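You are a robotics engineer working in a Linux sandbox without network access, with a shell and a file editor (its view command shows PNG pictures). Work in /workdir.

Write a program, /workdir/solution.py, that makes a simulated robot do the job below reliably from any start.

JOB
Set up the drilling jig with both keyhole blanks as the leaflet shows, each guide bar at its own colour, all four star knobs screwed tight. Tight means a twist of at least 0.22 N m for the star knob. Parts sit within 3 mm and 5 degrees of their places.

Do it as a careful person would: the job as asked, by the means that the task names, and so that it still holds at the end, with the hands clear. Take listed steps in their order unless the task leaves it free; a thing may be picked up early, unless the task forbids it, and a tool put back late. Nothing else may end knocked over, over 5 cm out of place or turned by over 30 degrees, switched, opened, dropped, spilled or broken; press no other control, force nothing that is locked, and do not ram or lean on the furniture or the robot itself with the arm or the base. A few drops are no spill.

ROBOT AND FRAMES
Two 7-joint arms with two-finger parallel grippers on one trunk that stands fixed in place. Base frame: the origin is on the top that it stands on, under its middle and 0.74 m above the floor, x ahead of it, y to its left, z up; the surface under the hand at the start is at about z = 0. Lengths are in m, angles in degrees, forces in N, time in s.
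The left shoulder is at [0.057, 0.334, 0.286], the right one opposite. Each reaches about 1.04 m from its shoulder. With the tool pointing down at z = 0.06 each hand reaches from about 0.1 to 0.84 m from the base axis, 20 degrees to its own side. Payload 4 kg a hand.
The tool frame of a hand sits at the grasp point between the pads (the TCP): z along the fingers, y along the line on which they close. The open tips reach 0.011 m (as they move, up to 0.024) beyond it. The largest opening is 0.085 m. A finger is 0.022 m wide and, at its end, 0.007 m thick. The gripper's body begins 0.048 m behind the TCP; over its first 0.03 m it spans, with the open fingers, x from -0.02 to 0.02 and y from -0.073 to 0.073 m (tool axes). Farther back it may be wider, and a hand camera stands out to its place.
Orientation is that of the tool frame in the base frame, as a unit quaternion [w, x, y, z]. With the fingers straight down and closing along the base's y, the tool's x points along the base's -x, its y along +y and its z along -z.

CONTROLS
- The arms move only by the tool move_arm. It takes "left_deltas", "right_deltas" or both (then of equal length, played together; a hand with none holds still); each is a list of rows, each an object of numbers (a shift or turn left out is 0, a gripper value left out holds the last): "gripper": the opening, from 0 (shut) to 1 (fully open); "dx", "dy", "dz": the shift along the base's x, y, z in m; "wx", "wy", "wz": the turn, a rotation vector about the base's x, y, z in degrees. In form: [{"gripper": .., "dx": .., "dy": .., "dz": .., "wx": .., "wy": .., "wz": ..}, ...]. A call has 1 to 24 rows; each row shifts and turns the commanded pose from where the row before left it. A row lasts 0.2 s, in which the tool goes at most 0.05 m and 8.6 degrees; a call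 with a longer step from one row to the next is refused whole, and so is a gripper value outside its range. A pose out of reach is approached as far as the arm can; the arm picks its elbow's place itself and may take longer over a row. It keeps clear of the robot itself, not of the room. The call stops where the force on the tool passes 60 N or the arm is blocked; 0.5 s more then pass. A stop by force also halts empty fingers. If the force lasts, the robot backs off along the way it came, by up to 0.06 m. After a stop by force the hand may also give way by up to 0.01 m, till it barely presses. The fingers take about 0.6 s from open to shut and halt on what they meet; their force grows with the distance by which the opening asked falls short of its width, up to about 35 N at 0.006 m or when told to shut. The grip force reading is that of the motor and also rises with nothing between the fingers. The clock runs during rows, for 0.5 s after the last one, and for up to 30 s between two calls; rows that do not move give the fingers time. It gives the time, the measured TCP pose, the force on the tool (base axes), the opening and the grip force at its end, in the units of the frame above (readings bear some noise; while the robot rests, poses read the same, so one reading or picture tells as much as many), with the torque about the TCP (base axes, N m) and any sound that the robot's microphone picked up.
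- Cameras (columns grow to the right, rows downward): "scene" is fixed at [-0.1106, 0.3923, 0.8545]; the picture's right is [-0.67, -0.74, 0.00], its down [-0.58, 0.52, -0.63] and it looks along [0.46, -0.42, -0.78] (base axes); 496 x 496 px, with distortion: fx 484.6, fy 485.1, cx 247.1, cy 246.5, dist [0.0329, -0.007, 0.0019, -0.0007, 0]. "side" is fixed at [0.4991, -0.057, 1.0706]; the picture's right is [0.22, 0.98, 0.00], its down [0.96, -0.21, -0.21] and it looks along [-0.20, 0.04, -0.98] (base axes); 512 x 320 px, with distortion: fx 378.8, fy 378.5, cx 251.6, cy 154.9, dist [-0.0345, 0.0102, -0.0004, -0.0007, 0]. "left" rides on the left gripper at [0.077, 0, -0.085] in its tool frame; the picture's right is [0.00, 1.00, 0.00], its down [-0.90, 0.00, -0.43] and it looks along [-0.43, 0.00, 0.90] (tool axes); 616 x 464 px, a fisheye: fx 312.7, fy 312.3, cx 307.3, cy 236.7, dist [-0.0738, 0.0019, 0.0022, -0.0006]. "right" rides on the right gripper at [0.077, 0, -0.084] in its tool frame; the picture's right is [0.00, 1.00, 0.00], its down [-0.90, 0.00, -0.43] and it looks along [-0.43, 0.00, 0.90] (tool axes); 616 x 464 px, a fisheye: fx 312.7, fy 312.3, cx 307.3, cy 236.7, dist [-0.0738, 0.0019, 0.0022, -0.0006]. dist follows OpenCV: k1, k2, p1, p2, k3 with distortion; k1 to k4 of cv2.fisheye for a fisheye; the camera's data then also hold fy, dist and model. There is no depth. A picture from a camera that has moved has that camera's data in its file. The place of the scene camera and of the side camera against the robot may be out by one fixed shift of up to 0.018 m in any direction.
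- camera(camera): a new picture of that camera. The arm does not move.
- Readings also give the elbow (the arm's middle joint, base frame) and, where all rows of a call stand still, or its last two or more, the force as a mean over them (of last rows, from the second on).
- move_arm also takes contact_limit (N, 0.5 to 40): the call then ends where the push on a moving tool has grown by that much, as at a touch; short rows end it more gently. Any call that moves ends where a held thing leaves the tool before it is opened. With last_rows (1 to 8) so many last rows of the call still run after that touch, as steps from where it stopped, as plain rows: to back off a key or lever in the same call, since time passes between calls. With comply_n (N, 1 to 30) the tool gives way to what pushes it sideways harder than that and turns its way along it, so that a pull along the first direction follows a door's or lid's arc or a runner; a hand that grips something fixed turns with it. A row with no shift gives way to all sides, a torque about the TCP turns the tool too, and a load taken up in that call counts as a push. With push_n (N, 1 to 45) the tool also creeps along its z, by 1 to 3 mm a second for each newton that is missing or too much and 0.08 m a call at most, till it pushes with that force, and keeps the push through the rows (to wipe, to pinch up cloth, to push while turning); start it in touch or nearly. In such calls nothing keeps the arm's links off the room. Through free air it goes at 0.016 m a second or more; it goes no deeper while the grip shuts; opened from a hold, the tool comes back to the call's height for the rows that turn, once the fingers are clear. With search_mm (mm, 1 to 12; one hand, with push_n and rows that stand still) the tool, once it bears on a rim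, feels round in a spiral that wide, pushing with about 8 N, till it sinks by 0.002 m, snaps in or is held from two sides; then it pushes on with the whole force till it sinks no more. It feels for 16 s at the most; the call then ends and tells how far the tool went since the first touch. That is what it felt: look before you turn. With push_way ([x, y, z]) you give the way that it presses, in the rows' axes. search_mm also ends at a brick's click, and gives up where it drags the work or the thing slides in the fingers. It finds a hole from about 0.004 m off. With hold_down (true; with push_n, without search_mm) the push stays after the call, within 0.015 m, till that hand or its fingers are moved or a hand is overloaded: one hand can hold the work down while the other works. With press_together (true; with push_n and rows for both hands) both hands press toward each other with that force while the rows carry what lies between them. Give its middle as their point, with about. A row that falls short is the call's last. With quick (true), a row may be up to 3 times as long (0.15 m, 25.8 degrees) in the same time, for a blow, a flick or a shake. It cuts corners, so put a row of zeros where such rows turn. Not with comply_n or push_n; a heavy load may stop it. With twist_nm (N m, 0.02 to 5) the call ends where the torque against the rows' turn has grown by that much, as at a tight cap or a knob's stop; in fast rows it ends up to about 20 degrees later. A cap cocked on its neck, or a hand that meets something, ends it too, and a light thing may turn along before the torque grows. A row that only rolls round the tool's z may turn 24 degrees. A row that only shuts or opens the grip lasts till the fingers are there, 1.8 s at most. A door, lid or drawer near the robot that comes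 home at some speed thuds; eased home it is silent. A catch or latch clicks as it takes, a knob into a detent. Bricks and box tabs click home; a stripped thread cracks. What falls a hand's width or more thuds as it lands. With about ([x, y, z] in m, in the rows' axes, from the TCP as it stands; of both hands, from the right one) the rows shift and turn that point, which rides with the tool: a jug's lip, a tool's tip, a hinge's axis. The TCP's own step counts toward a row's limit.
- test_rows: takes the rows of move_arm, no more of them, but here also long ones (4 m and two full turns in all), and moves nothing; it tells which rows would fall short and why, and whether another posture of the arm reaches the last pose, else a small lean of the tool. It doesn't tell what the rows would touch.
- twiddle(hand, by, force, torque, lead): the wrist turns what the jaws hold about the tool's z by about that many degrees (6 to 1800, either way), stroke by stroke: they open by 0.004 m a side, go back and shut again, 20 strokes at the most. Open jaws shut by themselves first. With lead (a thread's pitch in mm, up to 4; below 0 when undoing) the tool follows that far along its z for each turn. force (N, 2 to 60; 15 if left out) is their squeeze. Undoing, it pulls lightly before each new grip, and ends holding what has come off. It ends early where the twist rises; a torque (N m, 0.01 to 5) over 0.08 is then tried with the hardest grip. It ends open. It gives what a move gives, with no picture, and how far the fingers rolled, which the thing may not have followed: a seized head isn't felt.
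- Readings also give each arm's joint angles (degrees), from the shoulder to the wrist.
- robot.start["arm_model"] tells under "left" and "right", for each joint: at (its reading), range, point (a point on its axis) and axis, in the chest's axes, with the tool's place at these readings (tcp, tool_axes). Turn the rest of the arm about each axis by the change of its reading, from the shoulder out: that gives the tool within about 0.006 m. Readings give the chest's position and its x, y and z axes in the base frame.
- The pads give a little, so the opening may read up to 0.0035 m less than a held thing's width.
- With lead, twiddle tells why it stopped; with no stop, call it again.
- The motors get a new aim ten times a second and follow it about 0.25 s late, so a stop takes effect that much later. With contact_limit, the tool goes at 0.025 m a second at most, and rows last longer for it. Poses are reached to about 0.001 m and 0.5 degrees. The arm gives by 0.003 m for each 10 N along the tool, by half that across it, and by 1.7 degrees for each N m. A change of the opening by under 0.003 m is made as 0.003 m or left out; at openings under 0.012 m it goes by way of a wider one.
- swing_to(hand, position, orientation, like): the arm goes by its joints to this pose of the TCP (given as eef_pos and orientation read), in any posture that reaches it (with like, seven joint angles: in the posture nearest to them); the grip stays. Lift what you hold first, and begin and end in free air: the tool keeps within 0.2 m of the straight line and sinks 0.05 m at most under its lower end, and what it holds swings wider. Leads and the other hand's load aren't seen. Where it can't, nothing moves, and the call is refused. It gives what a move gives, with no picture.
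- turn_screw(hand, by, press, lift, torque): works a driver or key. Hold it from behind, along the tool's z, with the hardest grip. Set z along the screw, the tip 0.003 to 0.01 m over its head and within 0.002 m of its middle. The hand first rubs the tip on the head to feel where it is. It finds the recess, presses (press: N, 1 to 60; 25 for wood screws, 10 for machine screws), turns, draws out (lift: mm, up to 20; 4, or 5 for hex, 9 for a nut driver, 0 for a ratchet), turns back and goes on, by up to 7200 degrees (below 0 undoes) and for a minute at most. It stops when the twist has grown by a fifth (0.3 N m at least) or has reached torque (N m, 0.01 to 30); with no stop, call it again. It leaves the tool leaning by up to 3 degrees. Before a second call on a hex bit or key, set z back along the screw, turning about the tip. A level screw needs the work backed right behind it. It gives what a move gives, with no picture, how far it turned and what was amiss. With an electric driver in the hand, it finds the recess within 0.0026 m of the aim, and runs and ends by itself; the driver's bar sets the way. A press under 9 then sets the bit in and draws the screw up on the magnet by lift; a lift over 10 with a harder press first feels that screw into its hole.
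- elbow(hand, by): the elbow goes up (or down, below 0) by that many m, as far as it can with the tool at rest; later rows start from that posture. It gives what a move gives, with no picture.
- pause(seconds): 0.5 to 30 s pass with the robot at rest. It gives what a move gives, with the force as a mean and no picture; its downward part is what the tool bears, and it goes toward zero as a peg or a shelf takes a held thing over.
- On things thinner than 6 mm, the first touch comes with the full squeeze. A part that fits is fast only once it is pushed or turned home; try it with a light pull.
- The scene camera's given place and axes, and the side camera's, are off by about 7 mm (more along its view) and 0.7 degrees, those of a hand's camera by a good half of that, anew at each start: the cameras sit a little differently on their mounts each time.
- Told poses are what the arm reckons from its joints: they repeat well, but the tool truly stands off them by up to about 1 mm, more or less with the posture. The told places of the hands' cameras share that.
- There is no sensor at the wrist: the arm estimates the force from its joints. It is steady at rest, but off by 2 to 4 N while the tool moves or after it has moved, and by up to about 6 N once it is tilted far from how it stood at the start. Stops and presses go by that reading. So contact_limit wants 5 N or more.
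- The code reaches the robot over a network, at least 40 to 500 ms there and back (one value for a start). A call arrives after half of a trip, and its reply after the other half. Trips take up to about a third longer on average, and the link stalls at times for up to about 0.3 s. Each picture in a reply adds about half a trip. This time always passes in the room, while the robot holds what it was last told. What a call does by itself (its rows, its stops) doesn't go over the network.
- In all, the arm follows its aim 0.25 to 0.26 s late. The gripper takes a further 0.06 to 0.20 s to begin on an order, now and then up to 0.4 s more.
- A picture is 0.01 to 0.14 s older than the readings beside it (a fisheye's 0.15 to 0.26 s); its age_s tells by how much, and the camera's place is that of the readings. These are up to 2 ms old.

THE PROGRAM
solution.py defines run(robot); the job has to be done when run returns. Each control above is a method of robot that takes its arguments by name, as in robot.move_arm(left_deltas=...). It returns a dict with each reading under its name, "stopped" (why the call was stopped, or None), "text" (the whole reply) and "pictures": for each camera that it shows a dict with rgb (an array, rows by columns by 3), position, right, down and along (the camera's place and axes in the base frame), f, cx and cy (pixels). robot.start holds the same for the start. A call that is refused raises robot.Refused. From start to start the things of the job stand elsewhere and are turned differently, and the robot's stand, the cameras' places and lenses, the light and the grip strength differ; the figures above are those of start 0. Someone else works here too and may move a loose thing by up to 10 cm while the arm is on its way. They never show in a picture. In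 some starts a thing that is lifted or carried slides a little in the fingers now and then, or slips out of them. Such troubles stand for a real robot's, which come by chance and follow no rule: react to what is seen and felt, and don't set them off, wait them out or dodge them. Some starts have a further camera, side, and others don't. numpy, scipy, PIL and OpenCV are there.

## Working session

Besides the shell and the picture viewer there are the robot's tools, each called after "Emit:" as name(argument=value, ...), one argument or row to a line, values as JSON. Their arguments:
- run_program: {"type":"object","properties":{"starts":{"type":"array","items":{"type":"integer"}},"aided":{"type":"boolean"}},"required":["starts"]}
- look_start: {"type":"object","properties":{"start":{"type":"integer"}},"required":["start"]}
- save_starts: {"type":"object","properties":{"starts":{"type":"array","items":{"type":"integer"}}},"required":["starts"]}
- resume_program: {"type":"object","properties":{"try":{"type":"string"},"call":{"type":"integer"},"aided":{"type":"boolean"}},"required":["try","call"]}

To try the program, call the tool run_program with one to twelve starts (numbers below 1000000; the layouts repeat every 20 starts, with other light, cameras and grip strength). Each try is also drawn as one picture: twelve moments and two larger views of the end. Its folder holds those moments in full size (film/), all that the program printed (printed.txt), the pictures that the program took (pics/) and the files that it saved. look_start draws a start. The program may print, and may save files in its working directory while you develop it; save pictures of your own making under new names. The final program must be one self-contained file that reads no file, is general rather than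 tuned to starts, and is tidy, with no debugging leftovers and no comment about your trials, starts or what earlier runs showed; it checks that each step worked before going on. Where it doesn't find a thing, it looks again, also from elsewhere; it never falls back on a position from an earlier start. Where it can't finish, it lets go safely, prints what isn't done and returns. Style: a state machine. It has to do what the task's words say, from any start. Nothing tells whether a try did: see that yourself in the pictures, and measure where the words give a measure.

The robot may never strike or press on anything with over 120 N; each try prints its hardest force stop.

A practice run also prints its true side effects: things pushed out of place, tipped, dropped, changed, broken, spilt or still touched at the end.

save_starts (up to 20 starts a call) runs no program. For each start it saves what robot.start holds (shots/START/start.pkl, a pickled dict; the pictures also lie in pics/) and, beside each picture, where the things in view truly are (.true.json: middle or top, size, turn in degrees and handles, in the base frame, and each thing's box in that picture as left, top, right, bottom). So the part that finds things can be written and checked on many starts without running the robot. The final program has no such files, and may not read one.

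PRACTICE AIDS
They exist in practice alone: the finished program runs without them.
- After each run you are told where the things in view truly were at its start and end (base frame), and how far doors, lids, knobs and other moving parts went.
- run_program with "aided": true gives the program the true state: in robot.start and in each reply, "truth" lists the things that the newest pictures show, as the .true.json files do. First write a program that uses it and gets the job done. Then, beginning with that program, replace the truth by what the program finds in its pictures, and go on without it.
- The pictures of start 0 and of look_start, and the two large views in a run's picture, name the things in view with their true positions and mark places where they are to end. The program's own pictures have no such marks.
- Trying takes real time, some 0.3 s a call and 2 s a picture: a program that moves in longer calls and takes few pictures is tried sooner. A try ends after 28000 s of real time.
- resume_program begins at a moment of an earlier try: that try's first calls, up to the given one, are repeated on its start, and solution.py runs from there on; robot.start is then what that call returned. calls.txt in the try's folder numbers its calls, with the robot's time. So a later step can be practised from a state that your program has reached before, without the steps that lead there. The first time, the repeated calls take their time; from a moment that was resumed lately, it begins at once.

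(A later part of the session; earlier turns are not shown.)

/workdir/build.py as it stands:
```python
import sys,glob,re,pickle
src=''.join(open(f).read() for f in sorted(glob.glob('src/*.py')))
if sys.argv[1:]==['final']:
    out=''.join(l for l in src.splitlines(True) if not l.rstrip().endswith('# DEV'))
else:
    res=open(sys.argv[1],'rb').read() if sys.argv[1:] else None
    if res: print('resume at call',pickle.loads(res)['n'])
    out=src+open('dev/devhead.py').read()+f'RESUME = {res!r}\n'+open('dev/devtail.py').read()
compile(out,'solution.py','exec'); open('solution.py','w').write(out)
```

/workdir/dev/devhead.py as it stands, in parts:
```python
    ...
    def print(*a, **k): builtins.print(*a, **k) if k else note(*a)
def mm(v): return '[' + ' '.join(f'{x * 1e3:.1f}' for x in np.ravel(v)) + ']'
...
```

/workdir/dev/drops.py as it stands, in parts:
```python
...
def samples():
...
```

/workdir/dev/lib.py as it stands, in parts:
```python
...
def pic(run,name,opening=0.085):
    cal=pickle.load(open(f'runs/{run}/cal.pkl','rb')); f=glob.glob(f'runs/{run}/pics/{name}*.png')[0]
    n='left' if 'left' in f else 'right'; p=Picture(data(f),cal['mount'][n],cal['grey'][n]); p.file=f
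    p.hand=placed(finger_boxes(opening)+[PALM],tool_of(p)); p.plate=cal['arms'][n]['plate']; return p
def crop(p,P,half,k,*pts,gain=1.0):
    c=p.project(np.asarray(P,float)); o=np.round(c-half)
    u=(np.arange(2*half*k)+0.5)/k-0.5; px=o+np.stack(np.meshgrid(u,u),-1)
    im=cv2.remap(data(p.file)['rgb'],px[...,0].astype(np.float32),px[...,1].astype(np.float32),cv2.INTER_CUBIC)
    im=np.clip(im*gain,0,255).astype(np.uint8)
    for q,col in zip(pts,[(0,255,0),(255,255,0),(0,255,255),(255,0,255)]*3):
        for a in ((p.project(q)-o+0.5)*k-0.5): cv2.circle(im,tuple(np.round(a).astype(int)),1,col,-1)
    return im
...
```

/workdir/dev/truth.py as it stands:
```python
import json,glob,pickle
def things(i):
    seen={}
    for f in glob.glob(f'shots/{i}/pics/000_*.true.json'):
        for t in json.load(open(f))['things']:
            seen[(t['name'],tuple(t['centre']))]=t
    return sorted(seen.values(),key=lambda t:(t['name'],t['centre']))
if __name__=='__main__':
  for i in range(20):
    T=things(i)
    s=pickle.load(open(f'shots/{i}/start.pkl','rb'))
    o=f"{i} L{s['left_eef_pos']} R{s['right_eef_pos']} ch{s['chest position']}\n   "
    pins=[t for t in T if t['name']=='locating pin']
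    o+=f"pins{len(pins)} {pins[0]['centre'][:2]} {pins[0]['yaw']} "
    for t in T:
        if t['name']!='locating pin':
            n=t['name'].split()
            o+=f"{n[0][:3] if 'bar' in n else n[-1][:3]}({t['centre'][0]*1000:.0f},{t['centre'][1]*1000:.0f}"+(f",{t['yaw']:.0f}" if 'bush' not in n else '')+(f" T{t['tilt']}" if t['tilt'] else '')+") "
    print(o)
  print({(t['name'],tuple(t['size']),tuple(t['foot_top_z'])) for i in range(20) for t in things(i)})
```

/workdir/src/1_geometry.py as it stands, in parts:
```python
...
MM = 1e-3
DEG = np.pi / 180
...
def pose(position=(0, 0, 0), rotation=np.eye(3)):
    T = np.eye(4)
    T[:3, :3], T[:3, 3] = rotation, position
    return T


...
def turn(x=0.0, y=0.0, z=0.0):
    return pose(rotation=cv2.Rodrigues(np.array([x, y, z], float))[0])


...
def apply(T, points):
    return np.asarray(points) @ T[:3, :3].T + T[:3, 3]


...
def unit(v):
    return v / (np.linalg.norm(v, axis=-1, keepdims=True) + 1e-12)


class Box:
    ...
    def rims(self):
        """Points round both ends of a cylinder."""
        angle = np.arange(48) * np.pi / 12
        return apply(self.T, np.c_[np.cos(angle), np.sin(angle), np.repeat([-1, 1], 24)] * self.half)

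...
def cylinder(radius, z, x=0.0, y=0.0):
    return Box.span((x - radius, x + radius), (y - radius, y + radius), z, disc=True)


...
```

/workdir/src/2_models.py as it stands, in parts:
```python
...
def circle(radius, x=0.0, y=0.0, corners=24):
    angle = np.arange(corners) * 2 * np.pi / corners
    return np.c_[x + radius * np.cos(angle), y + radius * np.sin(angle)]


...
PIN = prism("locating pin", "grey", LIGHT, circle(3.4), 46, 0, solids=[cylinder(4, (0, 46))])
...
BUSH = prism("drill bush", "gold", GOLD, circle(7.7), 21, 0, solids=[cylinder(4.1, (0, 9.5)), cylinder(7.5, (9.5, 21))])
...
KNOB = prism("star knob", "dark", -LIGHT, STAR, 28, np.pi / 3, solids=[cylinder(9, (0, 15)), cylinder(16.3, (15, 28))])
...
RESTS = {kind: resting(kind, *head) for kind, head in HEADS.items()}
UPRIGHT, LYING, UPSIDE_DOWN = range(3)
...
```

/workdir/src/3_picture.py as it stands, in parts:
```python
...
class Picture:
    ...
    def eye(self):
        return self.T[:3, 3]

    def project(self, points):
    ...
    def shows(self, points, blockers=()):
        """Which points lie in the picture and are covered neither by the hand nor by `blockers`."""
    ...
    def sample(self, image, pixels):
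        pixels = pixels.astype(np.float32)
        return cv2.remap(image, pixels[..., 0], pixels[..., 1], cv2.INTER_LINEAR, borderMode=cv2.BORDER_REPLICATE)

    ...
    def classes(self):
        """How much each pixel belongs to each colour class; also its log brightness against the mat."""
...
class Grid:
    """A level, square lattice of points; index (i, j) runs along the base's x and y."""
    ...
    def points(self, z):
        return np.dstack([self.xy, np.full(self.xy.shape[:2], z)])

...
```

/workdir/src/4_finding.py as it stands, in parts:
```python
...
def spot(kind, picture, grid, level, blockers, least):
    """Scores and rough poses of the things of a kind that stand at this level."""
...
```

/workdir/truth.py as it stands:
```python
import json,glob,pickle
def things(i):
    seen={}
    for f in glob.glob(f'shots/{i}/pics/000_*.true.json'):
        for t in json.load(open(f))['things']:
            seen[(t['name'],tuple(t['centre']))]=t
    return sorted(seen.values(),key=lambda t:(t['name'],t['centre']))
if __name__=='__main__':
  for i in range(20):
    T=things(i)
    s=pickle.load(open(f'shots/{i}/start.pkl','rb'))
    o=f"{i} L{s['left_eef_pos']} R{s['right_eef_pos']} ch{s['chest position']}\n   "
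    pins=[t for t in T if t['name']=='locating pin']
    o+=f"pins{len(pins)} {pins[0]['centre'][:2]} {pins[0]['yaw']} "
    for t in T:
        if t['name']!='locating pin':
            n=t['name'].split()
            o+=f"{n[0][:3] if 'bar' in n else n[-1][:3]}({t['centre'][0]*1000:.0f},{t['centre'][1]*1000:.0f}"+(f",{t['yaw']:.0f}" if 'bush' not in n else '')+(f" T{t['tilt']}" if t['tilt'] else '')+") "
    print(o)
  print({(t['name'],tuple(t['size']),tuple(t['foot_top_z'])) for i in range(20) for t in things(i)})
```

```bash
cd /workdir; python3 build.py >/dev/null; ls dev; cat dev/lib.py dev/drops.py; grep -h -B2 -A3 "pulled" runs/019_start2[014]/notes.txt | cut -c1-170 | head -90
```

```text
ba.py
ba2.py
ba3.py
base0.py
cam.py
devhead.py
devtail.py
drops.py
dry.py
e1.py
e2.py
e3.py
e4.py
he0.npy
lg
lib.py
main_survey.py
mock.py
nv
ov.py
sub.py
t1.py
t10.py
t11.py
t12.py
t13.py
t14.py
t15.py
t16.py
t17.py
t18.py
t19.py
t2.py
t20.py
t21.py
t22.py
t23.py
t3.py
t4.py
t5.py
t6.py
t7.py
t8.py
t9.py
truth.py
import sys,time,glob,json,pickle,os;sys.path.insert(0,'dev')
from cam import save,grid as tile
import truth
def start(i): return pickle.load(open(f'shots/{i}/start.pkl','rb'))
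exec(''.join(open(f).read() for f in sorted(glob.glob('src/*.py'))))
exec(open('dev/devhead.py').read())
np.set_printoptions(suppress=True,precision=3,linewidth=170)
def data(f):
    p=json.load(open(f[:-4]+'.json')); p['rgb']=cv2.imread(f)[...,::-1].copy(); return p
def clsim(p):
    c=p.classes(); im=np.zeros(p.image.shape,np.float32)+np.clip(60+50*c['light'],0,255)[...,None]
    for k,col in dict(paper=(255,255,255),wood=(160,110,60),red=(255,0,0),blue=(0,60,255),gold=(255,255,0)).items():
        im=im*(1-c[k][...,None])+c[k][...,None]*np.array(col)
    return im.astype(np.uint8)
def album(run):
    cal=pickle.load(open(f'runs/{run}/cal.pkl','rb')); out=[]
    for f in sorted(glob.glob(f'runs/{run}/pics/*_*t.png')):
        if '/000_' in f: continue
        n='left' if 'left' in f else 'right'; d=data(f); p=Picture(d,cal['mount'][n],cal['grey'][n])
        tool=p.told@inverse(pose(CAMERA_AT,np.array([[0,1,0],[-.9026,0,-.4305],[-.4305,0,.9026]]).T))
        p.hand=placed(finger_boxes(0.085)+[PALM],tool); p.file=f; out.append(p)
    return cal['plate'],out
CAM_IN_TOOL=pose(CAMERA_AT,np.array([[0,1,0],[-.9026,0,-.4305],[-.4305,0,.9026]]).T)
def tool_of(p): return p.told@inverse(CAM_IN_TOOL)
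def pic(run,name,opening=0.085):
    cal=pickle.load(open(f'runs/{run}/cal.pkl','rb')); f=glob.glob(f'runs/{run}/pics/{name}*.png')[0]
    n='left' if 'left' in f else 'right'; p=Picture(data(f),cal['mount'][n],cal['grey'][n]); p.file=f
    p.hand=placed(finger_boxes(opening)+[PALM],tool_of(p)); p.plate=cal['arms'][n]['plate']; return p
def crop(p,P,half,k,*pts,gain=1.0):
    c=p.project(np.asarray(P,float)); o=np.round(c-half)
    u=(np.arange(2*half*k)+0.5)/k-0.5; px=o+np.stack(np.meshgrid(u,u),-1)
    im=cv2.remap(data(p.file)['rgb'],px[...,0].astype(np.float32),px[...,1].astype(np.float32),cv2.INTER_CUBIC)
    im=np.clip(im*gain,0,255).astype(np.uint8)
    for q,col in zip(pts,[(0,255,0),(255,255,0),(0,255,255),(255,0,255)]*3):
        for a in ((p.project(q)-o+0.5)*k-0.5): cv2.circle(im,tuple(np.round(a).astype(int)),1,col,-1)
    return im
def ring(T,r,x,y,z): return apply(T,np.c_[circle(r,x,y),np.full(24,z)]*MM)
import sys;sys.path.insert(0,'dev')
from lib import *
KINDS={k.name:k for k in (PIN,BUSH,KNOB,STRIP,BLANK,*BARS.values())}
def samples():
    out=[]
    for d in sorted(glob.glob('runs/020_*')):
        run=d[5:]; S=pickle.load(open(d+'/shots.pkl','rb'))
        fs=sorted((f for f in glob.glob(d+'/pics/*_*t.png') if '/000_' not in f),key=lambda f:int(os.path.basename(f).split('_')[0]))
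        for k in range(0,len(S),3):
            name,where,place,_,_=S[k+1]; tr={}
            for s in S[k:k+3]:
                for t in s[4]:
                    if t['name']==name: tr[tuple(t['centre'])]=t
            t=min(tr.values(),key=lambda t:np.linalg.norm(np.array(t['centre'][:2])-place[:2])) if tr else None
            out.append(dict(run=run,kind=KINDS[name],where=where,place=place,truth=t,files=[os.path.basename(fs[s[3]])[:-4] for s in S[k:k+3]],all=S[k+1][4]))
    return out
if __name__=='__main__':
    A=samples()
    for kn in ('locating pin','drill bush','star knob','bar','blank','strip'):
        print(kn,' '.join(f"{i}:{s['where'][0]}"+(f"{np.linalg.norm(np.array(s['truth']['centre'][:2])-s['place'][:2])*1e3:.0f}/z{s['truth']['centre'][2]*1e3:.0f}/t{s['truth']['tilt']:.0f}" if s['truth'] else '?') for i,s in enumerate(A) if kn in s['kind'].name))
    for kn,f in (('pin','/tmp/a.png'),('bush','/tmp/b.png'),('knob','/tmp/c.png')):
        ims=[]
        for i,s in enumerate(A):
            if kn in s['kind'].name:
                p=pic(s['run'],s['files'][1]); P=np.array(s['truth']['centre']) if s['truth'] and np.linalg.norm(np.array(s['truth']['centre'][:2])-s['place'][:2])<0.01 else s['place']
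                im=crop(p,P,55,2,gain=1.3); cv2.putText(im,str(i),(3,14),0,0.5,(0,255,0)); ims.append(im)
        cv2.imwrite(f,tile(ims,6)[...,::-1])
   down [-0.0 0.2 0.0] [0.2 -0.4 7.8] F [ 0.4 -0.2  1.6]
   turned [-0.2 -0.2 7.3] q7 -60
   pulled [-0.2 -0.1 7.3] True
   twiddle [0.1 -0.3 4.7] 840.0 None
   twiddle [0.5 -0.5 2.4] 720.0 None
   twiddle [-0.4 -0.2 1.6] 450.0 the twist at the wrist rose to the torque asked for
--
   down [0.0 -0.0 -0.2] [0.4 -0.5 6.9] F [-0.2  0.3  1.4]
   turned [-0.8 0.4 6.6] q7 -41
   pulled [-0.8 0.4 6.6] True
   twiddle [0.1 0.3 4.2] 870.0 None
   twiddle [0.4 -0.5 1.6] 720.0 None
   twiddle [-0.4 0.1 0.8] 424.0 the twist at the wrist rose to the torque asked for
--
   down [0.1 -0.1 -0.1] [0.5 -0.4 7.4] F [-0.8  0.   1.1]
   turned [0.2 -0.3 7.1] q7 -53
   pulled [0.2 -0.3 7.1] True
   twiddle [-0.1 -0.3 4.4] 840.0 None
   twiddle [0.5 -0.4 2.1] 720.0 None
   twiddle [0.2 -0.0 1.5] 450.0 the twist at the wrist rose to the torque asked for
--
   down [0.9 1.0 0.3] [1.1 -0.7 6.4] F [-1.2  0.3  1.1]
   turned [0.3 -0.2 5.8] q7 -50
   pulled [0.3 -0.3 5.8] True
   twiddle [0.2 -0.2 3.2] 880.0 None
   twiddle [0.2 -0.2 0.8] 720.0 None
   twiddle [0.2 -0.5 -0.0] 414.0 the twist at the wrist rose to the torque asked for
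--
   down [0.1 0.1 -0.0] [0.8 0.8 7.3] F [1.1 2.4 2.6]
   turned [0.6 0.6 6.7] q7 51
   pulled [0.6 0.6 6.7] True
   twiddle [0.4 0.8 3.7] 870.0 None
   twiddle [0.6 1.5 1.2] 720.0 None
   twiddle [0.7 1.3 0.3] 424.0 the twist at the wrist rose to the torque asked for
--
   down [0.4 0.0 0.4] [0.6 0.9 6.6] F [-0.4  1.   2.3]
   turned [-0.2 0.5 5.9] q7 51
   pulled [-0.1 0.5 5.9] False
SCREW: the thread hasn't caught
   recover call 550 at [310.7 -42.1 105.1][0.1 -0.1 45.0] open 30.0
   at seat [0.8 0.2 0.1] 0.97 86; held [-0.0 -0.0 -0.0][-0.0 -0.0 -0.0] 0.00 0 open 0.0 call 556
--
   down [-0.3 0.2 0.2] [1.1 1.9 7.5] F [-0.4  1.2  0.6]
   turned [-0.0 0.7 6.9] q7 44
   pulled [-0.1 0.7 6.9] True
   twiddle [-0.0 1.2 3.4] 870.0 None
   twiddle [-0.1 1.6 2.0] 720.0 None
   twiddle [0.1 1.3 0.2] 424.0 the twist at the wrist rose to the torque asked for
--
   down [0.1 0.1 0.1] [0.7 1.6 7.1] F [ 0.5  0.1 -0.4]
   turned [-1.0 0.8 6.9] q7 50
   pulled [-1.0 0.9 7.0] False
SCREW: the thread hasn't caught
   recover call 548 at [311.0 -93.0 105.6][-0.2 -0.0 44.9] open 30.0
   at seat [-0.1 0.0 0.2] 0.98 87; held [0.0 0.0 -0.0][0.0 0.0 -0.0] 0.00 0 open 0.0 call 554
```

View /tmp/b.png

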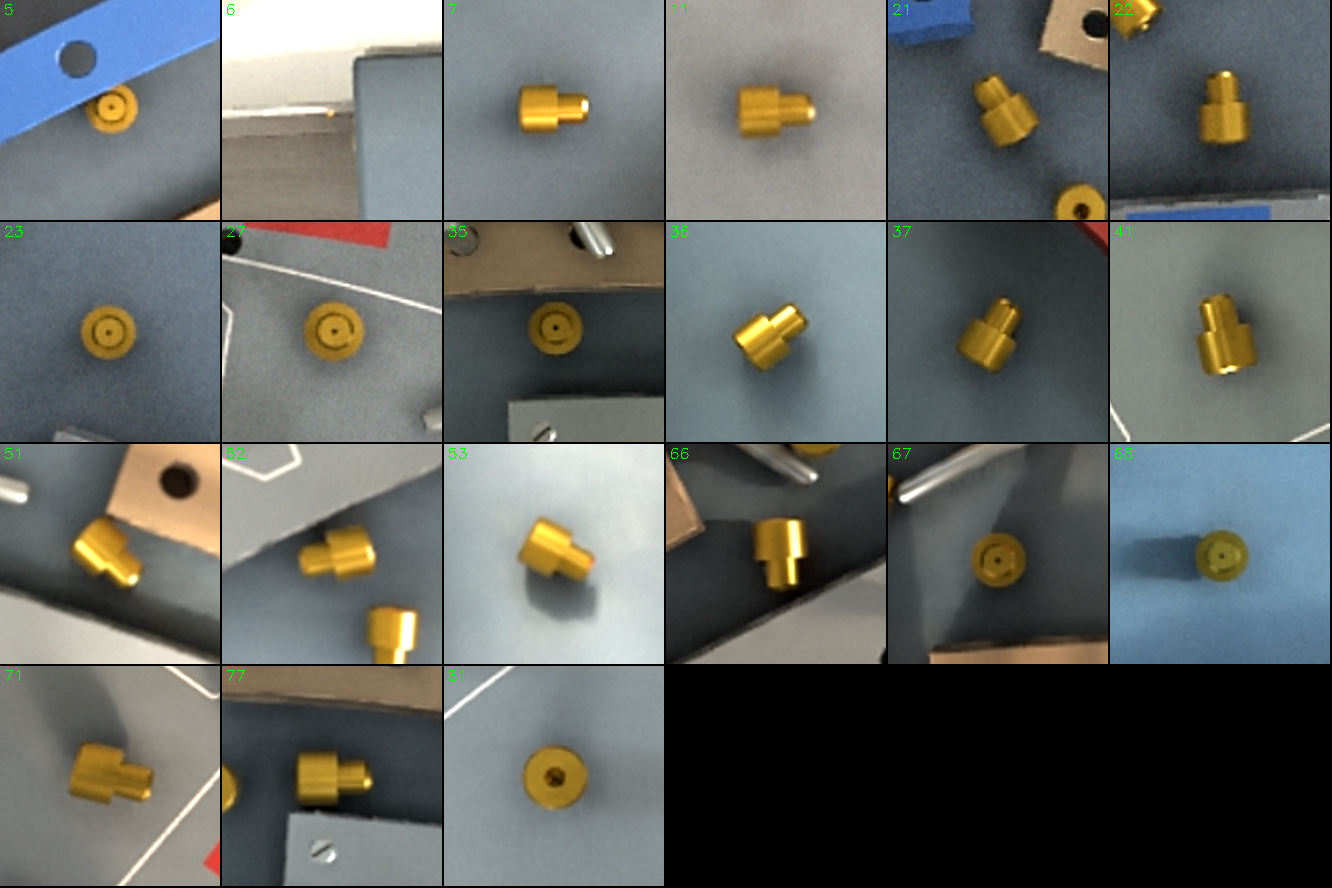

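```bash
cd /workdir; cat > dev/t24.py <<'E'
import sys;sys.path.insert(0,'dev')
from drops import *
A=samples()
ims=[]
for i,s in enumerate(A):
    if s['kind'] is KNOB:
        p=pic(s['run'],s['files'][1]); hits=spot(KNOB,p,Grid(s['place'],0.08,MM),0.0,[],0.25)
        P=hits[0][1][:3,3]+[0,0,.014] if hits else s['place']
        for f in s['files'][1:]:
            p=pic(s['run'],f); im=crop(p,P,45,2,gain=1.7); cv2.putText(im,f"{i} {hits[0][0]:.2f}" if hits else str(i),(3,14),0,0.5,(0,255,0)); ims.append(im)
cv2.imwrite('/tmp/c.png',tile(ims,8)[...,::-1])
E
python3 dev/t24.py
```

```text
(no output)
```

View /tmp/c.png

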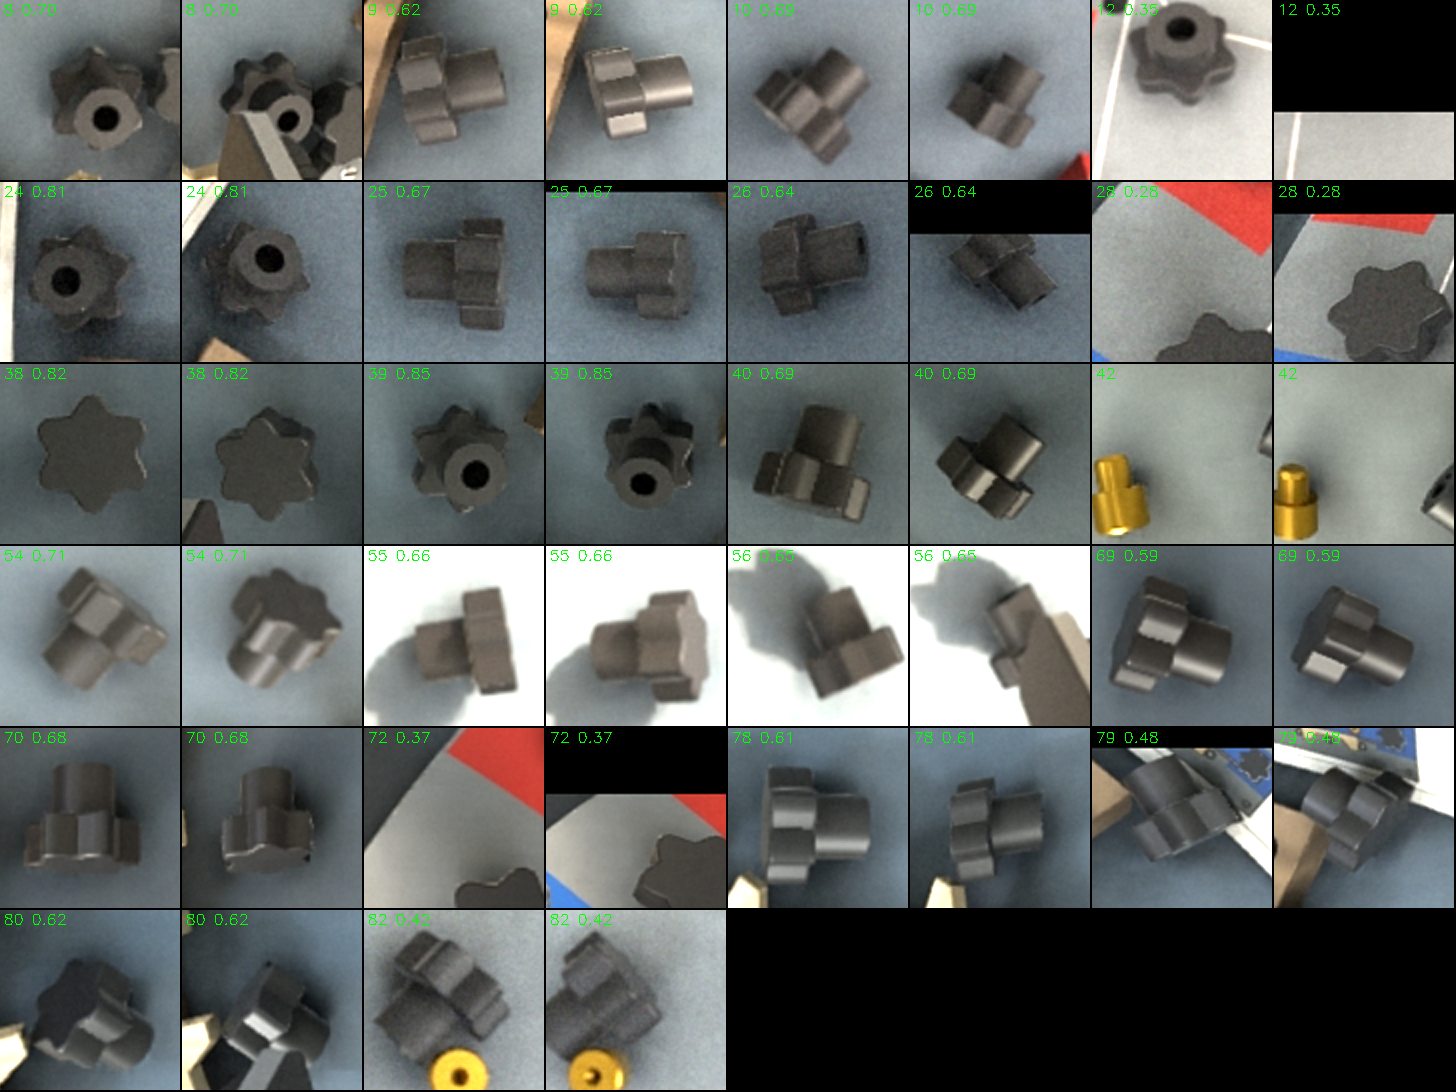

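```bash
cd /workdir; cat > dev/t25.py <<'E'
import sys;sys.path.insert(0,'dev')
from drops import *
A=samples()
for i in (0,5,7,47): print(A[i]['truth'], A[i]['place'])
for i,s in enumerate(A):
    if s['kind'] in (PIN,BUSH) and s['truth']:
        ps=[pic(s['run'],f) for f in s['files']]; c=np.array(s['truth']['centre'])
        print(i,s['kind'].name[-4:],s['where'],mm(c),s['truth']['tilt'],[ (mm(p.eye-c),bool(p.shows(c[None])[0])) for p in ps])
E
python3 dev/t25.py | cut -c1-220; cat dev/e4.py
```

```text
{'name': 'locating pin', 'centre': [0.462, 0.039, 0.028], 'size': [0.008, 0.008, 0.046], 'yaw': -83.0, 'tilt': 0, 'foot_top_z': [0.005, 0.051]} [0.462 0.039 0.   ]
{'name': 'drill bush', 'centre': [0.325, -0.215, 0.011], 'size': [0.016, 0.016, 0.021], 'yaw': -59.0, 'tilt': 180, 'foot_top_z': [0.0, 0.021]} [ 0.325 -0.215  0.   ]
{'name': 'drill bush', 'centre': [0.459, -0.297, 0.008], 'size': [0.016, 0.016, 0.021], 'yaw': 125.0, 'tilt': 90, 'foot_top_z': [-0.003, 0.019]} [ 0.459 -0.297  0.   ]
{'name': 'locating pin', 'centre': [0.426, 0.06, 0.014], 'size': [0.008, 0.008, 0.046], 'yaw': -86.0, 'tilt': 121, 'foot_top_z': [-0.002, 0.031]} [0.426 0.06  0.   ]
0  pin near [462.0 39.0 28.0] 0 [('[0.2 -2.2 240.0]', True), ('[-0.7 -1.5 180.1]', True), ('[65.7 -46.6 180.3]', True)]
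1  pin near [456.0 40.0 42.0] 0 [('[-0.8 -0.4 227.1]', True), ('[0.6 -2.0 166.3]', True), ('[-71.1 33.2 166.4]', True)]
2  pin mat [165.0 42.0 4.0] 90 [('[15.0 25.9 263.3]', True), ('[1.2 -1.0 204.4]', True), ('[-42.9 -65.0 204.7]', True)]
3  pin plate [374.0 -4.0 22.0] 90 [('[-36.1 10.5 246.4]', True), ('[1.5 0.2 187.0]', True), ('[-59.7 -50.8 186.4]', True)]
4  pin near [521.0 9.0 4.0] 90 [('[-15.6 20.8 264.1]', True), ('[0.8 -1.5 203.9]', True), ('[58.7 -55.8 204.1]', True)]
5 bush near [325.0 -215.0 11.0] 180 [('[-35.2 -4.7 254.8]', True), ('[2.2 -2.1 196.1]', True), ('[75.2 -29.3 195.5]', True)]
6 bush near [737.0 491.0 -732.0] 90 [('[-315.2 -214.4 997.6]', True), ('[-18.9 -1.9 988.0]', True), ('[-35.5 68.6 937.5]', True)]
7 bush near [459.0 -297.0 8.0] 90 [('[-21.6 -18.3 257.6]', True), ('[0.1 -2.9 197.9]', True), ('[74.5 25.9 198.3]', True)]
11 bush plate [296.0 -14.0 26.0] 90 [('[2.0 67.3 242.0]', True), ('[-1.8 -1.6 182.2]', True), ('[-76.8 -25.3 181.5]', True)]
16  pin near [478.0 151.0 23.0] 90 [('[-15.3 -15.9 235.4]', True), ('[3.1 -1.4 175.8]', True), ('[-27.9 72.2 174.6]', True)]
17  pin near [478.0 151.0 23.0] 90 [('[-16.0 8.4 234.7]', True), ('[3.7 -1.8 175.1]', True), ('[-48.6 59.0 173.9]', True)]
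18  pin mat [188.0 122.0 23.0] 0 [('[3.6 -4.9 235.1]', True), ('[1.2 -4.4 175.3]', True), ('[12.7 74.3 174.8]', True)]
19  pin plate [300.0 66.0 22.0] 90 [('[34.7 2.5 236.0]', True), ('[2.3 -0.9 176.2]', True), ('[70.8 -46.2 175.8]', True)]
20  pin near [497.0 183.0 42.0] 0 [('[4.0 -0.5 215.3]', True), ('[3.4 1.0 156.6]', True), ('[27.6 -74.5 155.6]', True)]
21 bush near [286.0 -83.0 8.0] 90 [('[84.4 39.0 248.9]', True), ('[3.7 -0.3 189.4]', True), ('[-35.6 71.5 189.7]', True)]
22 bush near [258.0 -47.0 8.0] 90 [('[5.1 -18.4 249.7]', True), ('[3.1 0.7 189.9]', True), ('[-34.4 -70.7 190.0]', True)]
23 bush near [185.0 -15.0 11.0] 180 [('[-22.5 -44.1 246.7]', True), ('[0.8 -4.3 186.0]', True), ('[55.3 55.8 186.6]', True)]
27 bush plate [351.0 55.0 29.0] 180 [('[-15.1 52.1 228.5]', True), ('[3.2 1.2 169.4]', True), ('[-73.1 -22.9 168.5]', True)]
33  pin near [457.0 135.0 42.0] 0 [('[4.1 2.3 216.6]', True), ('[2.9 3.7 158.1]', True), ('[-33.1 -67.3 158.4]', True)]
34  pin near [475.0 180.0 23.0] 90 [('[-19.4 -10.8 236.0]', True), ('[2.7 2.6 175.7]', True), ('[49.6 -60.3 176.2]', True)]
35 bush near [434.0 185.0 11.0] 180 [('[-37.6 5.4 248.4]', True), ('[-3.7 -1.0 188.8]', True), ('[-79.5 -21.0 188.0]', True)]
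36 bush near [136.0 2.0 8.0] 90 [('[-16.3 -0.1 251.4]', True), ('[2.6 2.9 191.1]', True), ('[-55.5 -51.9 191.9]', True)]
37 bush near [447.0 -185.0 8.0] 90 [('[-14.7 -8.7 251.3]', True), ('[4.2 3.2 191.4]', True), ('[79.5 4.7 190.3]', True)]
41 bush plate [287.0 84.0 26.0] 90 [('[6.9 24.4 232.4]', True), ('[-1.5 -3.8 173.9]', True), ('[-80.0 13.1 173.0]', True)]
46  pin near [443.0 1.0 4.0] 90 [('[24.7 52.1 253.1]', True), ('[-0.8 4.4 193.7]', True), ('[54.0 -55.3 194.4]', True)]
47  pin near [426.0 60.0 14.0] 121 [('[49.3 18.1 244.4]', True), ('[-3.2 2.3 183.9]', True), ('[-39.2 72.5 185.6]', True)]
48  pin mat [106.0 -52.0 4.0] 90 [('[73.2 57.7 255.1]', True), ('[-3.2 -3.9 194.5]', True), ('[69.1 -38.2 194.7]', True)]
49  pin plate [272.0 -30.0 22.0] 90 [('[21.0 10.1 236.9]', True), ('[-2.9 -1.7 175.8]', True), ('[45.4 61.1 176.8]', True)]
50  pin near [485.0 100.0 23.0] 90 [('[1.9 -25.2 235.0]', True), ('[-4.4 1.1 175.1]', True), ('[61.2 50.4 175.5]', True)]
51 bush near [433.0 -53.0 8.0] 90 [('[-11.6 -17.3 250.6]', True), ('[0.1 4.0 189.6]', True), ('[77.4 -16.5 191.0]', True)]
52 bush near [205.0 -46.0 8.0] 90 [('[-17.2 57.2 250.1]', True), ('[3.0 2.9 189.7]', True), ('[7.0 -77.8 190.6]', True)]
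53 bush near [434.0 -401.0 8.0] 90 [('[-5.6 16.7 251.3]', True), ('[1.4 -4.5 189.5]', True), ('[-74.6 -20.1 190.4]', True)]
61  pin near [464.0 98.0 4.0] 90 [('[-6.9 41.3 251.2]', True), ('[-3.7 -1.7 192.5]', True), ('[-5.7 -79.6 192.1]', True)]
62  pin near [462.0 169.0 42.0] 0 [('[-5.7 -3.7 213.6]', True), ('[-5.0 -1.3 153.5]', True), ('[60.9 44.4 154.2]', True)]
63  pin mat [185.0 155.0 23.0] 0 [('[-4.2 0.3 232.6]', True), ('[-4.2 0.5 173.2]', True), ('[-80.0 -1.1 173.2]', True)]
64  pin plate [283.0 56.0 22.0] 90 [('[20.7 13.3 234.4]', True), ('[-4.9 -1.0 173.8]', True), ('[-44.3 -70.1 174.3]', True)]
65  pin near [487.0 159.0 23.0] 90 [('[12.0 20.1 233.0]', True), ('[-2.4 -3.8 173.5]', True), ('[-82.7 -1.4 172.2]', True)]
66 bush near [428.0 106.0 8.0] 90 [('[-11.1 20.7 247.5]', True), ('[0.6 -4.7 187.9]', True), ('[-65.2 37.0 187.1]', True)]
67 bush near [466.0 79.0 11.0] 180 [('[-5.2 8.7 244.0]', True), ('[3.5 3.3 184.8]', True), ('[74.8 -38.2 184.2]', True)]
68 bush near [139.0 126.0 11.0] 180 [('[35.4 4.0 246.8]', True), ('[-3.0 2.9 187.9]', True), ('[-36.3 73.5 186.2]', True)]
71 bush plate [345.0 63.0 26.0] 90 [('[-16.2 55.3 229.3]', True), ('[3.6 -1.6 169.4]', True), ('[10.5 -79.8 170.2]', True)]
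75  pin near [381.0 100.0 23.0] 91 [('[28.2 -2.3 227.5]', True), ('[0.7 3.3 167.9]', True), ('[57.7 -49.8 167.4]', True)]
76  pin near [427.0 136.0 23.0] 90 [('[-20.6 -11.2 227.5]', True), ('[-3.3 3.9 167.8]', True), ('[53.4 58.4 168.2]', True)]
77 bush near [374.0 139.0 8.0] 90 [('[-10.6 -24.6 242.1]', True), ('[-4.1 -0.7 183.0]', True), ('[-78.8 -21.4 183.1]', True)]
81 bush plate [263.0 52.0 29.0] 0 [('[0.2 -3.7 221.7]', True), ('[-1.6 -2.3 161.9]', True), ('[70.3 33.2 162.2]', True)]
def run(robot):
    import builtins
    robot = Logged(robot); quiet()
    job = Job(robot); cell = job.cell
    job.calibrate(); job.survey(); pickle.dump(dict(plate=cell.plate, leaflets=[(b.T, b.half) for b in cell.leaflets], arms={a.name: dict(plate=a.plate) for a in cell.arms}, mount={a.name: a.mount for a in cell.arms}, grey={a.name: a.grey for a in cell.arms}), open('cal.pkl', 'wb'))
    rg = np.random.default_rng(int(abs(robot.start["left_eef_pos"][0]) * 1e4))
    shots, count = [], [0]
    look = cell.look
    def counted():
        count[0] += 1
        return look()
    first = sum(' camera ' in l for l in open('log.txt'))
    cell.look = counted
    S = LEAFLET_STEPS
    order = [(0, 'near'), (0, 'near'), (0, 'mat'), (0, 'plate'), (0, 'near'), (12, 'near'), (12, 'near'), (12, 'near'), (16, 'near'), (16, 'near'), (16, 'near'),
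             (12, 'plate'), (16, 'plate'), (10, 'near'), (8, 'near'), (11, 'near'), (6, 'near')]
    for n, where in order:
        job.todo = [S[n]]; kind = S[n].kind; job.setbacks = -100; state = State.FIND
        note("==", kind.name, where)
        try:
            for _ in range(8):
                if state not in (State.FIND, State.PLAN, State.PICK): break
                state = getattr(job, state.name.lower())()
                if state is State.PLAN and attitude(job.sighting.pose) != UPRIGHT:
                    job.leads[kind].pop(0); state = State.FIND
            if state is not State.LINE_UP:
                note("skipped", state); continue
            arm = cell.arm
            T = shift(*rg.normal(0, 0.004, 2), rg.uniform(0, 0.012) + 0.012 * (kind is PIN)) @ arm.aim
            if where != 'near':
                p = apply(cell.plate, [rg.uniform(-0.025, 0.025), rg.uniform(-0.06, 0.06), 0] if where == 'plate' else [rg.uniform(-0.14, -0.125), rg.uniform(0.0, 0.1), 0])
                T = pose(np.r_[p[:2], T[2, 3] + 0.025], T[:3, :3]); cell.travel(arm, T, job.load())
            if kind in RESTS and kind is not PIN:
                T = T @ turn(y=rg.choice([-1, 1]) * rg.uniform(10, 38) * DEG)
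            elif kind is not PIN:
                T = shift(z=0.005) @ T @ turn(x=rg.choice([-1, 1]) * rg.uniform(0, 22 if kind in BARS.values() else 8) * DEG) @ turn(y=rg.normal(0, 3) * DEG)
            else:
                T = T @ turn(y=rg.normal(0, 8) * DEG)
            if cell.reach_cost(arm, T) < 100 and cell.body_cost(T, cell.obstacles()) < 100: arm.glide(T)
            place = (arm.T @ job.held)[:3, 3] * [1, 1, 0]
            arm.grip(job.plan_made.grip.width + 0.012); job.held = None
            arm.call("pause", seconds=1.5); arm.rise(0.03)
            cell.view(place, 0.26)
            same = [np.array(t["centre"]) for t in cell.readings["truth"] if t["name"] == kind.name and not (kind is PIN and t["tilt"] < 5 and abs(t["centre"][2] - 0.028) < 0.002)]
            shots.append((kind.name, where, place, first + count[0] - 1, cell.readings["truth"]))
            if same: place = min(same, key=lambda c: np.linalg.norm(c[:2] - place[:2])) * [1, 1, 0]
            a = rg.uniform(0, 6.28)
            for off in (0, 0.08):
                cell.view(place + off * np.array([np.cos(a), np.sin(a), 0]), 0.2 if kind in RESTS else 0.23)
                shots.append((kind.name, where, place, first + count[0] - 1, cell.readings["truth"]))
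            pickle.dump(shots, open('shots.pkl', 'wb'))
        except Setback as e:
            note("setback", e)
            cell.arm.forget_aim(); cell.arm.grip(min(0.085, cell.arm.opening + 0.012)); cell.arm.move(HOVER @ cell.arm.aim, 0.01, contact_limit=30); job.held = None
    builtins.print(len(shots), 'shots')
```

```bash
cd /workdir; cat > dev/t26.py <<'E'
import sys;sys.path.insert(0,'dev')
from drops import *
import copy
LOBES=[cylinder(9,(0,15)),cylinder(12.6,(15,28))]+[cylinder(4.3,(15,28),x,y) for x,y in circle(12.0,corners=6)]
SHAPE={PIN:[cylinder(4,(1.5,44.5)),cylinder(3,(0,46))],BUSH:[cylinder(4.1,(0,9.5)),cylinder(7.8,(9.5,21))],KNOB:LOBES}
RIMS={k:np.array([b.rims() for b in v])-[0,0,k.height/2] for k,v in SHAPE.items()}
PAR=dict(sig=0.6,loc=0.5,eps=0.015,col=0.3)
def grain(p):
    if not hasattr(p,'_g'):
        c=p.classes(); s=[ndimage.gaussian_filter(c[k],PAR['sig'],order=(0,1))+1j*ndimage.gaussian_filter(c[k],PAR['sig'],order=(1,0)) for k in ('light','warm')]
        pw=sum(abs(a)**2 for a in s)
        f=sum(a*a for a in s)/((1-PAR['loc'])*pw+PAR['loc']*cv2.GaussianBlur(pw,(0,0),1.5)+PAR['eps']**2)
        p._g=np.dstack([f.real,f.imag]).astype(np.float32)
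    return p._g
def contour(p,rims):
    px=p.project(rims); corner=px.min(axis=(0,1))-1
    fine=np.round((px-corner)*4).astype(np.int32)
    mask=np.zeros(fine.max(axis=(0,1))[::-1]+4,np.uint8)
    for rim in fine: cv2.fillConvexPoly(mask,cv2.convexHull(rim),1)
    line=cv2.findContours(mask,cv2.RETR_EXTERNAL,cv2.CHAIN_APPROX_NONE)[0][0][:,0]
    line=line.astype(np.float32)
    t=(np.roll(line,4,0)-np.roll(line,-4,0))[::3]
    return line[::3]/4+corner, t[:,::-1]*[1,-1]     # outward normals, as long as the piece of line
def tone(p,kind):
    c=p.classes()
    return c[kind.colour] if kind is not PIN else (1-np.maximum(c['mat'],c['wood'])).astype(np.float32)
def likeness(kind,p,T,offsets=np.zeros((1,2))):
    px,n=contour(p,apply(T,RIMS[kind])); w=np.linalg.norm(n,axis=1); n=unit(n); w=w/w.sum()
    at=px+offsets[:,None]
    g=p.sample(grain(p),at); sh=tone(p,kind)
    e=g[...,0]*(n[:,0]**2-n[:,1]**2)+g[...,1]*2*n[:,0]*n[:,1]
    c=p.sample(sh,at-2*n)-p.sample(sh,at+2*n)
    return (e+PAR['col']*c)@w/(1+PAR['col'])
def response(kind,p,T,centres):
    c=p.project(T[:3,3]); off=p.project(centres)-c
    lo=np.floor(off.min(axis=0))-1; hi=np.ceil(off.max(axis=0))+2
    px,n=contour(p,apply(T,RIMS[kind])); w=np.linalg.norm(n,axis=1); n=unit(n); w=w/w.sum()/(1+PAR['col'])
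    a=np.floor(px.min(axis=0))-4; size=(np.ceil(px.max(axis=0))+5-a).astype(int)
    K=np.zeros((size[1],size[0],3),np.float32)
    def put(q,ch,v):
        i=np.round(q-a).astype(int); np.add.at(K[...,ch],(i[:,1],i[:,0]),v)
    put(px,0,w*(n[:,0]**2-n[:,1]**2)); put(px,1,w*2*n[:,0]*n[:,1]); put(px-2*n,2,w*PAR['col']); put(px+2*n,2,-w*PAR['col'])
    im=np.dstack([grain(p),tone(p,kind)])
    sz=(hi-lo).astype(int)+size
    patch=cv2.warpAffine(im,np.array([[1,0,-(a+lo)[0]],[0,1,-(a+lo)[1]]]),tuple(sz),flags=cv2.INTER_NEAREST)
    R=cv2.matchTemplate(patch,K,cv2.TM_CCORR)
    return p.sample(R,(off-lo).reshape(-1,1,2))[:,0]
def orientations(kind):
    out=[]
    for how,rest in enumerate(RESTS[kind]):
        R=pose(rotation=rest[:3,:3]); h=apply(rest,[0,0,kind.height/2])[2]
        if how==LYING:
            yaws=np.arange(0,180,6) if kind is PIN else np.arange(0,360,12)
            out+=[(turn(z=y*DEG)@turn(y=t*DEG)@R,h) for y in yaws for t in ((0,) if kind is not PIN else (0,25,-25))]
        elif not(kind is PIN and how==UPSIDE_DOWN):
            out+=[(turn(z=y*DEG)@R,h) for y in (np.arange(0,60,10) if kind is KNOB else [0])]
    return out
def polish(kind,ps,T,sizes=(1.0,0.5,0.25),axes=range(6)):
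    def gain(T): return np.mean([likeness(kind,p,T)[0] for p in ps])
    best=gain(T)
    for size in sizes:
        for _ in range(6):
            old=best
            for ax in axes:
                for sg in (1,-1):
                    st=np.eye(6)[ax]*sg*size*np.array([MM,MM,1.5*MM]+[1.3*MM/(kind.height/2)]*3)
                    U=pose(T[:3,3]+st[:3],(turn(*st[3:])@T)[:3,:3]); g=gain(U)
                    if g>best: best,T=g,U; break
            if best==old: break
    return best,T
def study(kind,ps,place,half=0.02):
    g=Grid(place,half,MM); hyp=[]
    for R,h in orientations(kind):
        for levels in ((0,2,5,8,10),(13,16,18.5)):
            C=np.concatenate([g.points(h+l*MM).reshape(-1,3) for l in levels])
            T=pose(C.mean(axis=0),R[:3,:3])
            s=np.mean([response(kind,p,T,C) for p in ps],axis=0); k=s.argmax()
            hyp.append((s[k],pose(C[k],R[:3,:3])))
    hyp.sort(key=lambda h:-h[0]); kept=[]
    for s,T in hyp:
        if len(kept)<5 and all(np.linalg.norm((T-U)[:3,3])>4*MM or T[:3,2]@U[:3,2]<0.8 for _,U in kept): kept.append((s,T))
    return sorted((polish(kind,ps,T)+(s,) for s,T in kept),key=lambda h:-h[0])
if __name__=='__main__':
  A=samples(); ims=[]; rg=np.random.default_rng(0)
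  for a in sys.argv[2:]: k,v=a.split('='); PAR[k]=float(v)
  for i,s in enumerate(A):
    kind=s['kind']
    if sys.argv[1] not in kind.name or i in (0,6): continue
    ps=[pic(s['run'],f) for f in s['files']]
    if kind is KNOB:
        hits=spot(KNOB,ps[0],Grid(s['place'],0.1,MM),0.0,[],0.25)
        if not hits: continue
        c=hits[0][1][:3,3]+[0,0,.014]
    else: c=np.array(s['truth']['centre'])
    ps=[p for p in ps if p.shows(c[None])[0]]
    t0=time.time(); H=study(kind,ps,c+rg.uniform(-0.006,0.006,3)); sc,T,s0=H[0]
    tilt=lambda T:np.arccos(np.clip(T[2,2],-1,1))/DEG
    rival=[h for h in H if np.linalg.norm((h[1]-T)[:3,3])>4*MM or abs(h[1][:3,2]@T[:3,2] if kind is PIN else max(0,h[1][:3,2]@T[:3,2]))<0.8]
    print(i,s['where'],len(ps),f"{s0:.2f} {sc:.2f} err {mm(T[:3,3]-c)} z {T[2,3]*1e3:.1f} tilt {tilt(T):.0f}/{s['truth']['tilt'] if s['truth'] else ''}",f"rival {rival[0][0]:.2f} t{tilt(rival[0][1]):.0f} z{rival[0][1][2,3]*1e3:.0f}" if rival else '',f"{time.time()-t0:.1f}s",flush=True)
    for p in ps[-2:]:
        im=crop(p,T[:3,3],45,2,gain=1.5); o=np.round(p.project(T[:3,3])-45)
        for q in (contour(p,apply(T,RIMS[kind]))[0][::3]-o+0.5)*2-0.5: cv2.circle(im,tuple(np.round(q).astype(int)),0,(0,255,0),-1)
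        cv2.putText(im,f"{i} {sc:.2f}",(3,14),0,0.5,(0,255,0)); ims.append(im)
  cv2.imwrite(f'/tmp/{sys.argv[1]}.png',tile(ims,8)[...,::-1])
E
(OMP_NUM_THREADS=1 python3 dev/t26.py pin > /tmp/o1 2>&1 &  OMP_NUM_THREADS=1 python3 dev/t26.py bush > /tmp/o2 2>&1; wait); cat /tmp/o1 /tmp/o2
```

```text
1 near 3 0.72 0.75 err [-0.9 1.0 -0.9] z 41.1 tilt 1/0 rival 0.71 t0 z29 4.0s
2 mat 3 0.69 0.89 err [-1.3 0.5 -0.2] z 3.8 tilt 97/90 rival 0.88 t86 z-2 3.9s
3 plate 3 0.60 0.64 err [-1.0 1.3 0.9] z 22.9 tilt 88/90 rival 0.61 t94 z2 3.9s
4 near 3 0.91 1.00 err [-0.3 0.3 -0.2] z 3.8 tilt 90/90 rival 0.70 t60 z12 4.6s
16 near 3 0.87 1.04 err [0.0 -0.6 -0.1] z 22.9 tilt 90/90 rival 0.85 t109 z18 4.7s
17 near 3 0.87 1.05 err [0.1 -0.6 0.3] z 23.2 tilt 90/90 rival 0.81 t121 z15 5.9s
18 mat 3 0.54 0.70 err [0.1 -1.7 -1.8] z 21.2 tilt 1/0 rival 0.49 t1 z32 4.0s
19 plate 3 0.58 0.63 err [-2.5 -1.0 -17.2] z 4.8 tilt 88/90 rival 0.61 t88 z22 3.9s
20 near 3 0.86 0.95 err [-17.1 0.9 -16.9] z 25.1 tilt 92/0 rival 0.86 t0 z43 3.9s
33 near 3 0.78 0.84 err [0.5 -0.5 0.2] z 42.2 tilt 1/0 rival 0.73 t2 z34 5.4s
34 near 3 0.79 0.92 err [1.0 -0.6 0.3] z 23.2 tilt 93/90 rival 0.78 t58 z11 4.9s
46 near 3 0.87 0.90 err [-0.6 -0.4 1.6] z 5.6 tilt 92/90 rival 0.68 t69 z12 4.8s
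47 near 3 0.58 0.64 err [0.1 -0.1 0.4] z 14.4 tilt 124/121 rival 0.50 t64 z17 4.6s
48 mat 3 0.79 0.90 err [-0.7 0.1 0.5] z 4.5 tilt 91/90 rival 0.75 t70 z10 4.2s
49 plate 3 0.57 0.65 err [-1.1 0.1 -1.0] z 21.0 tilt 87/90 rival 0.63 t88 z1 4.6s
50 near 3 0.93 1.00 err [-0.1 0.5 1.0] z 24.0 tilt 89/90 rival 0.78 t92 z16 4.9s
61 near 3 0.59 0.62 err [0.0 -1.0 0.0] z 4.0 tilt 90/90 rival 0.54 t84 z6 4.7s
62 near 3 0.57 0.70 err [-0.1 -0.7 1.0] z 43.0 tilt 0/0 rival 0.65 t1 z27 5.0s
63 mat 3 0.60 0.72 err [0.0 -1.2 -0.8] z 22.2 tilt 0/0 rival 0.64 t0 z28 4.5s
64 plate 3 0.56 0.57 err [-0.2 -0.2 -1.8] z 20.2 tilt 88/90 rival 0.55 t96 z6 4.4s
65 near 3 0.76 0.84 err [-0.4 -0.1 1.0] z 24.0 tilt 95/90 rival 0.72 t68 z17 4.0s
75 near 3 0.64 0.88 err [-0.0 0.1 0.8] z 23.8 tilt 98/91 rival 0.63 t88 z9 5.0s
76 near 3 0.79 0.92 err [-0.6 -0.7 -1.3] z 21.8 tilt 85/90 rival 0.91 t129 z13 5.1s
5 near 3 0.61 0.68 err [0.6 -0.8 -3.5] z 7.5 tilt 173/180 rival 0.67 t4 z0 1.5s
7 near 3 0.48 0.87 err [0.4 -0.5 0.2] z 8.2 tilt 88/90 rival 0.70 t176 z11 1.4s
11 plate 3 0.80 0.82 err [0.3 0.8 -0.6] z 25.4 tilt 86/90 rival 0.61 t166 z26 1.3s
21 near 3 0.75 0.91 err [-0.5 -0.7 0.4] z 8.4 tilt 81/90 rival 0.73 t173 z13 1.3s
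22 near 3 0.75 0.90 err [-0.7 -1.3 0.9] z 8.9 tilt 96/90 rival 0.71 t175 z13 1.4s
23 near 3 0.66 1.04 err [-0.1 -0.6 -0.3] z 10.7 tilt 180/180 rival 1.04 t0 z2 1.4s
27 plate 3 0.69 1.07 err [-0.2 -0.7 -1.0] z 28.0 tilt 177/180 rival 1.07 t4 z19 1.4s
35 near 3 0.75 1.07 err [0.5 -0.5 0.9] z 11.9 tilt 168/180 rival 1.05 t2 z3 1.5s
36 near 3 0.51 0.94 err [0.9 -0.4 -0.1] z 7.9 tilt 88/90 rival 0.64 t8 z1 1.4s
37 near 3 0.80 0.93 err [1.3 -1.3 0.4] z 8.4 tilt 90/90 rival 0.70 t178 z13 1.5s
41 plate 3 0.90 0.91 err [0.5 -0.3 -0.3] z 25.7 tilt 90/90 rival 0.68 t90 z15 1.3s
51 near 3 0.45 0.79 err [-0.6 0.3 1.7] z 9.7 tilt 85/90 rival 0.55 t0 z10 1.4s
52 near 3 0.75 0.84 err [-0.4 -0.6 1.1] z 9.1 tilt 90/90 rival 0.65 t180 z13 1.4s
53 near 3 0.72 0.84 err [-1.2 0.4 -0.3] z 7.7 tilt 89/90 rival 0.58 t176 z7 1.6s
66 near 3 0.82 0.88 err [-0.6 -1.2 1.2] z 9.2 tilt 95/90 rival 0.66 t173 z14 2.0s
67 near 3 1.01 1.06 err [0.2 -1.3 1.4] z 12.4 tilt 176/180 rival 1.06 t0 z3 1.7s
68 near 3 0.61 1.03 err [-0.5 -0.3 -0.6] z 10.4 tilt 177/180 rival 1.02 t0 z1 1.6s
71 plate 3 0.51 0.91 err [0.4 -0.7 -0.1] z 25.9 tilt 91/90 rival 0.67 t0 z20 1.5s
77 near 3 0.78 0.83 err [0.0 -0.4 0.4] z 8.4 tilt 93/90 rival 0.57 t172 z19 1.4s
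81 plate 3 1.04 1.10 err [-0.7 0.3 -1.4] z 27.6 tilt 4/0 rival 1.09 t175 z37 1.6s
```

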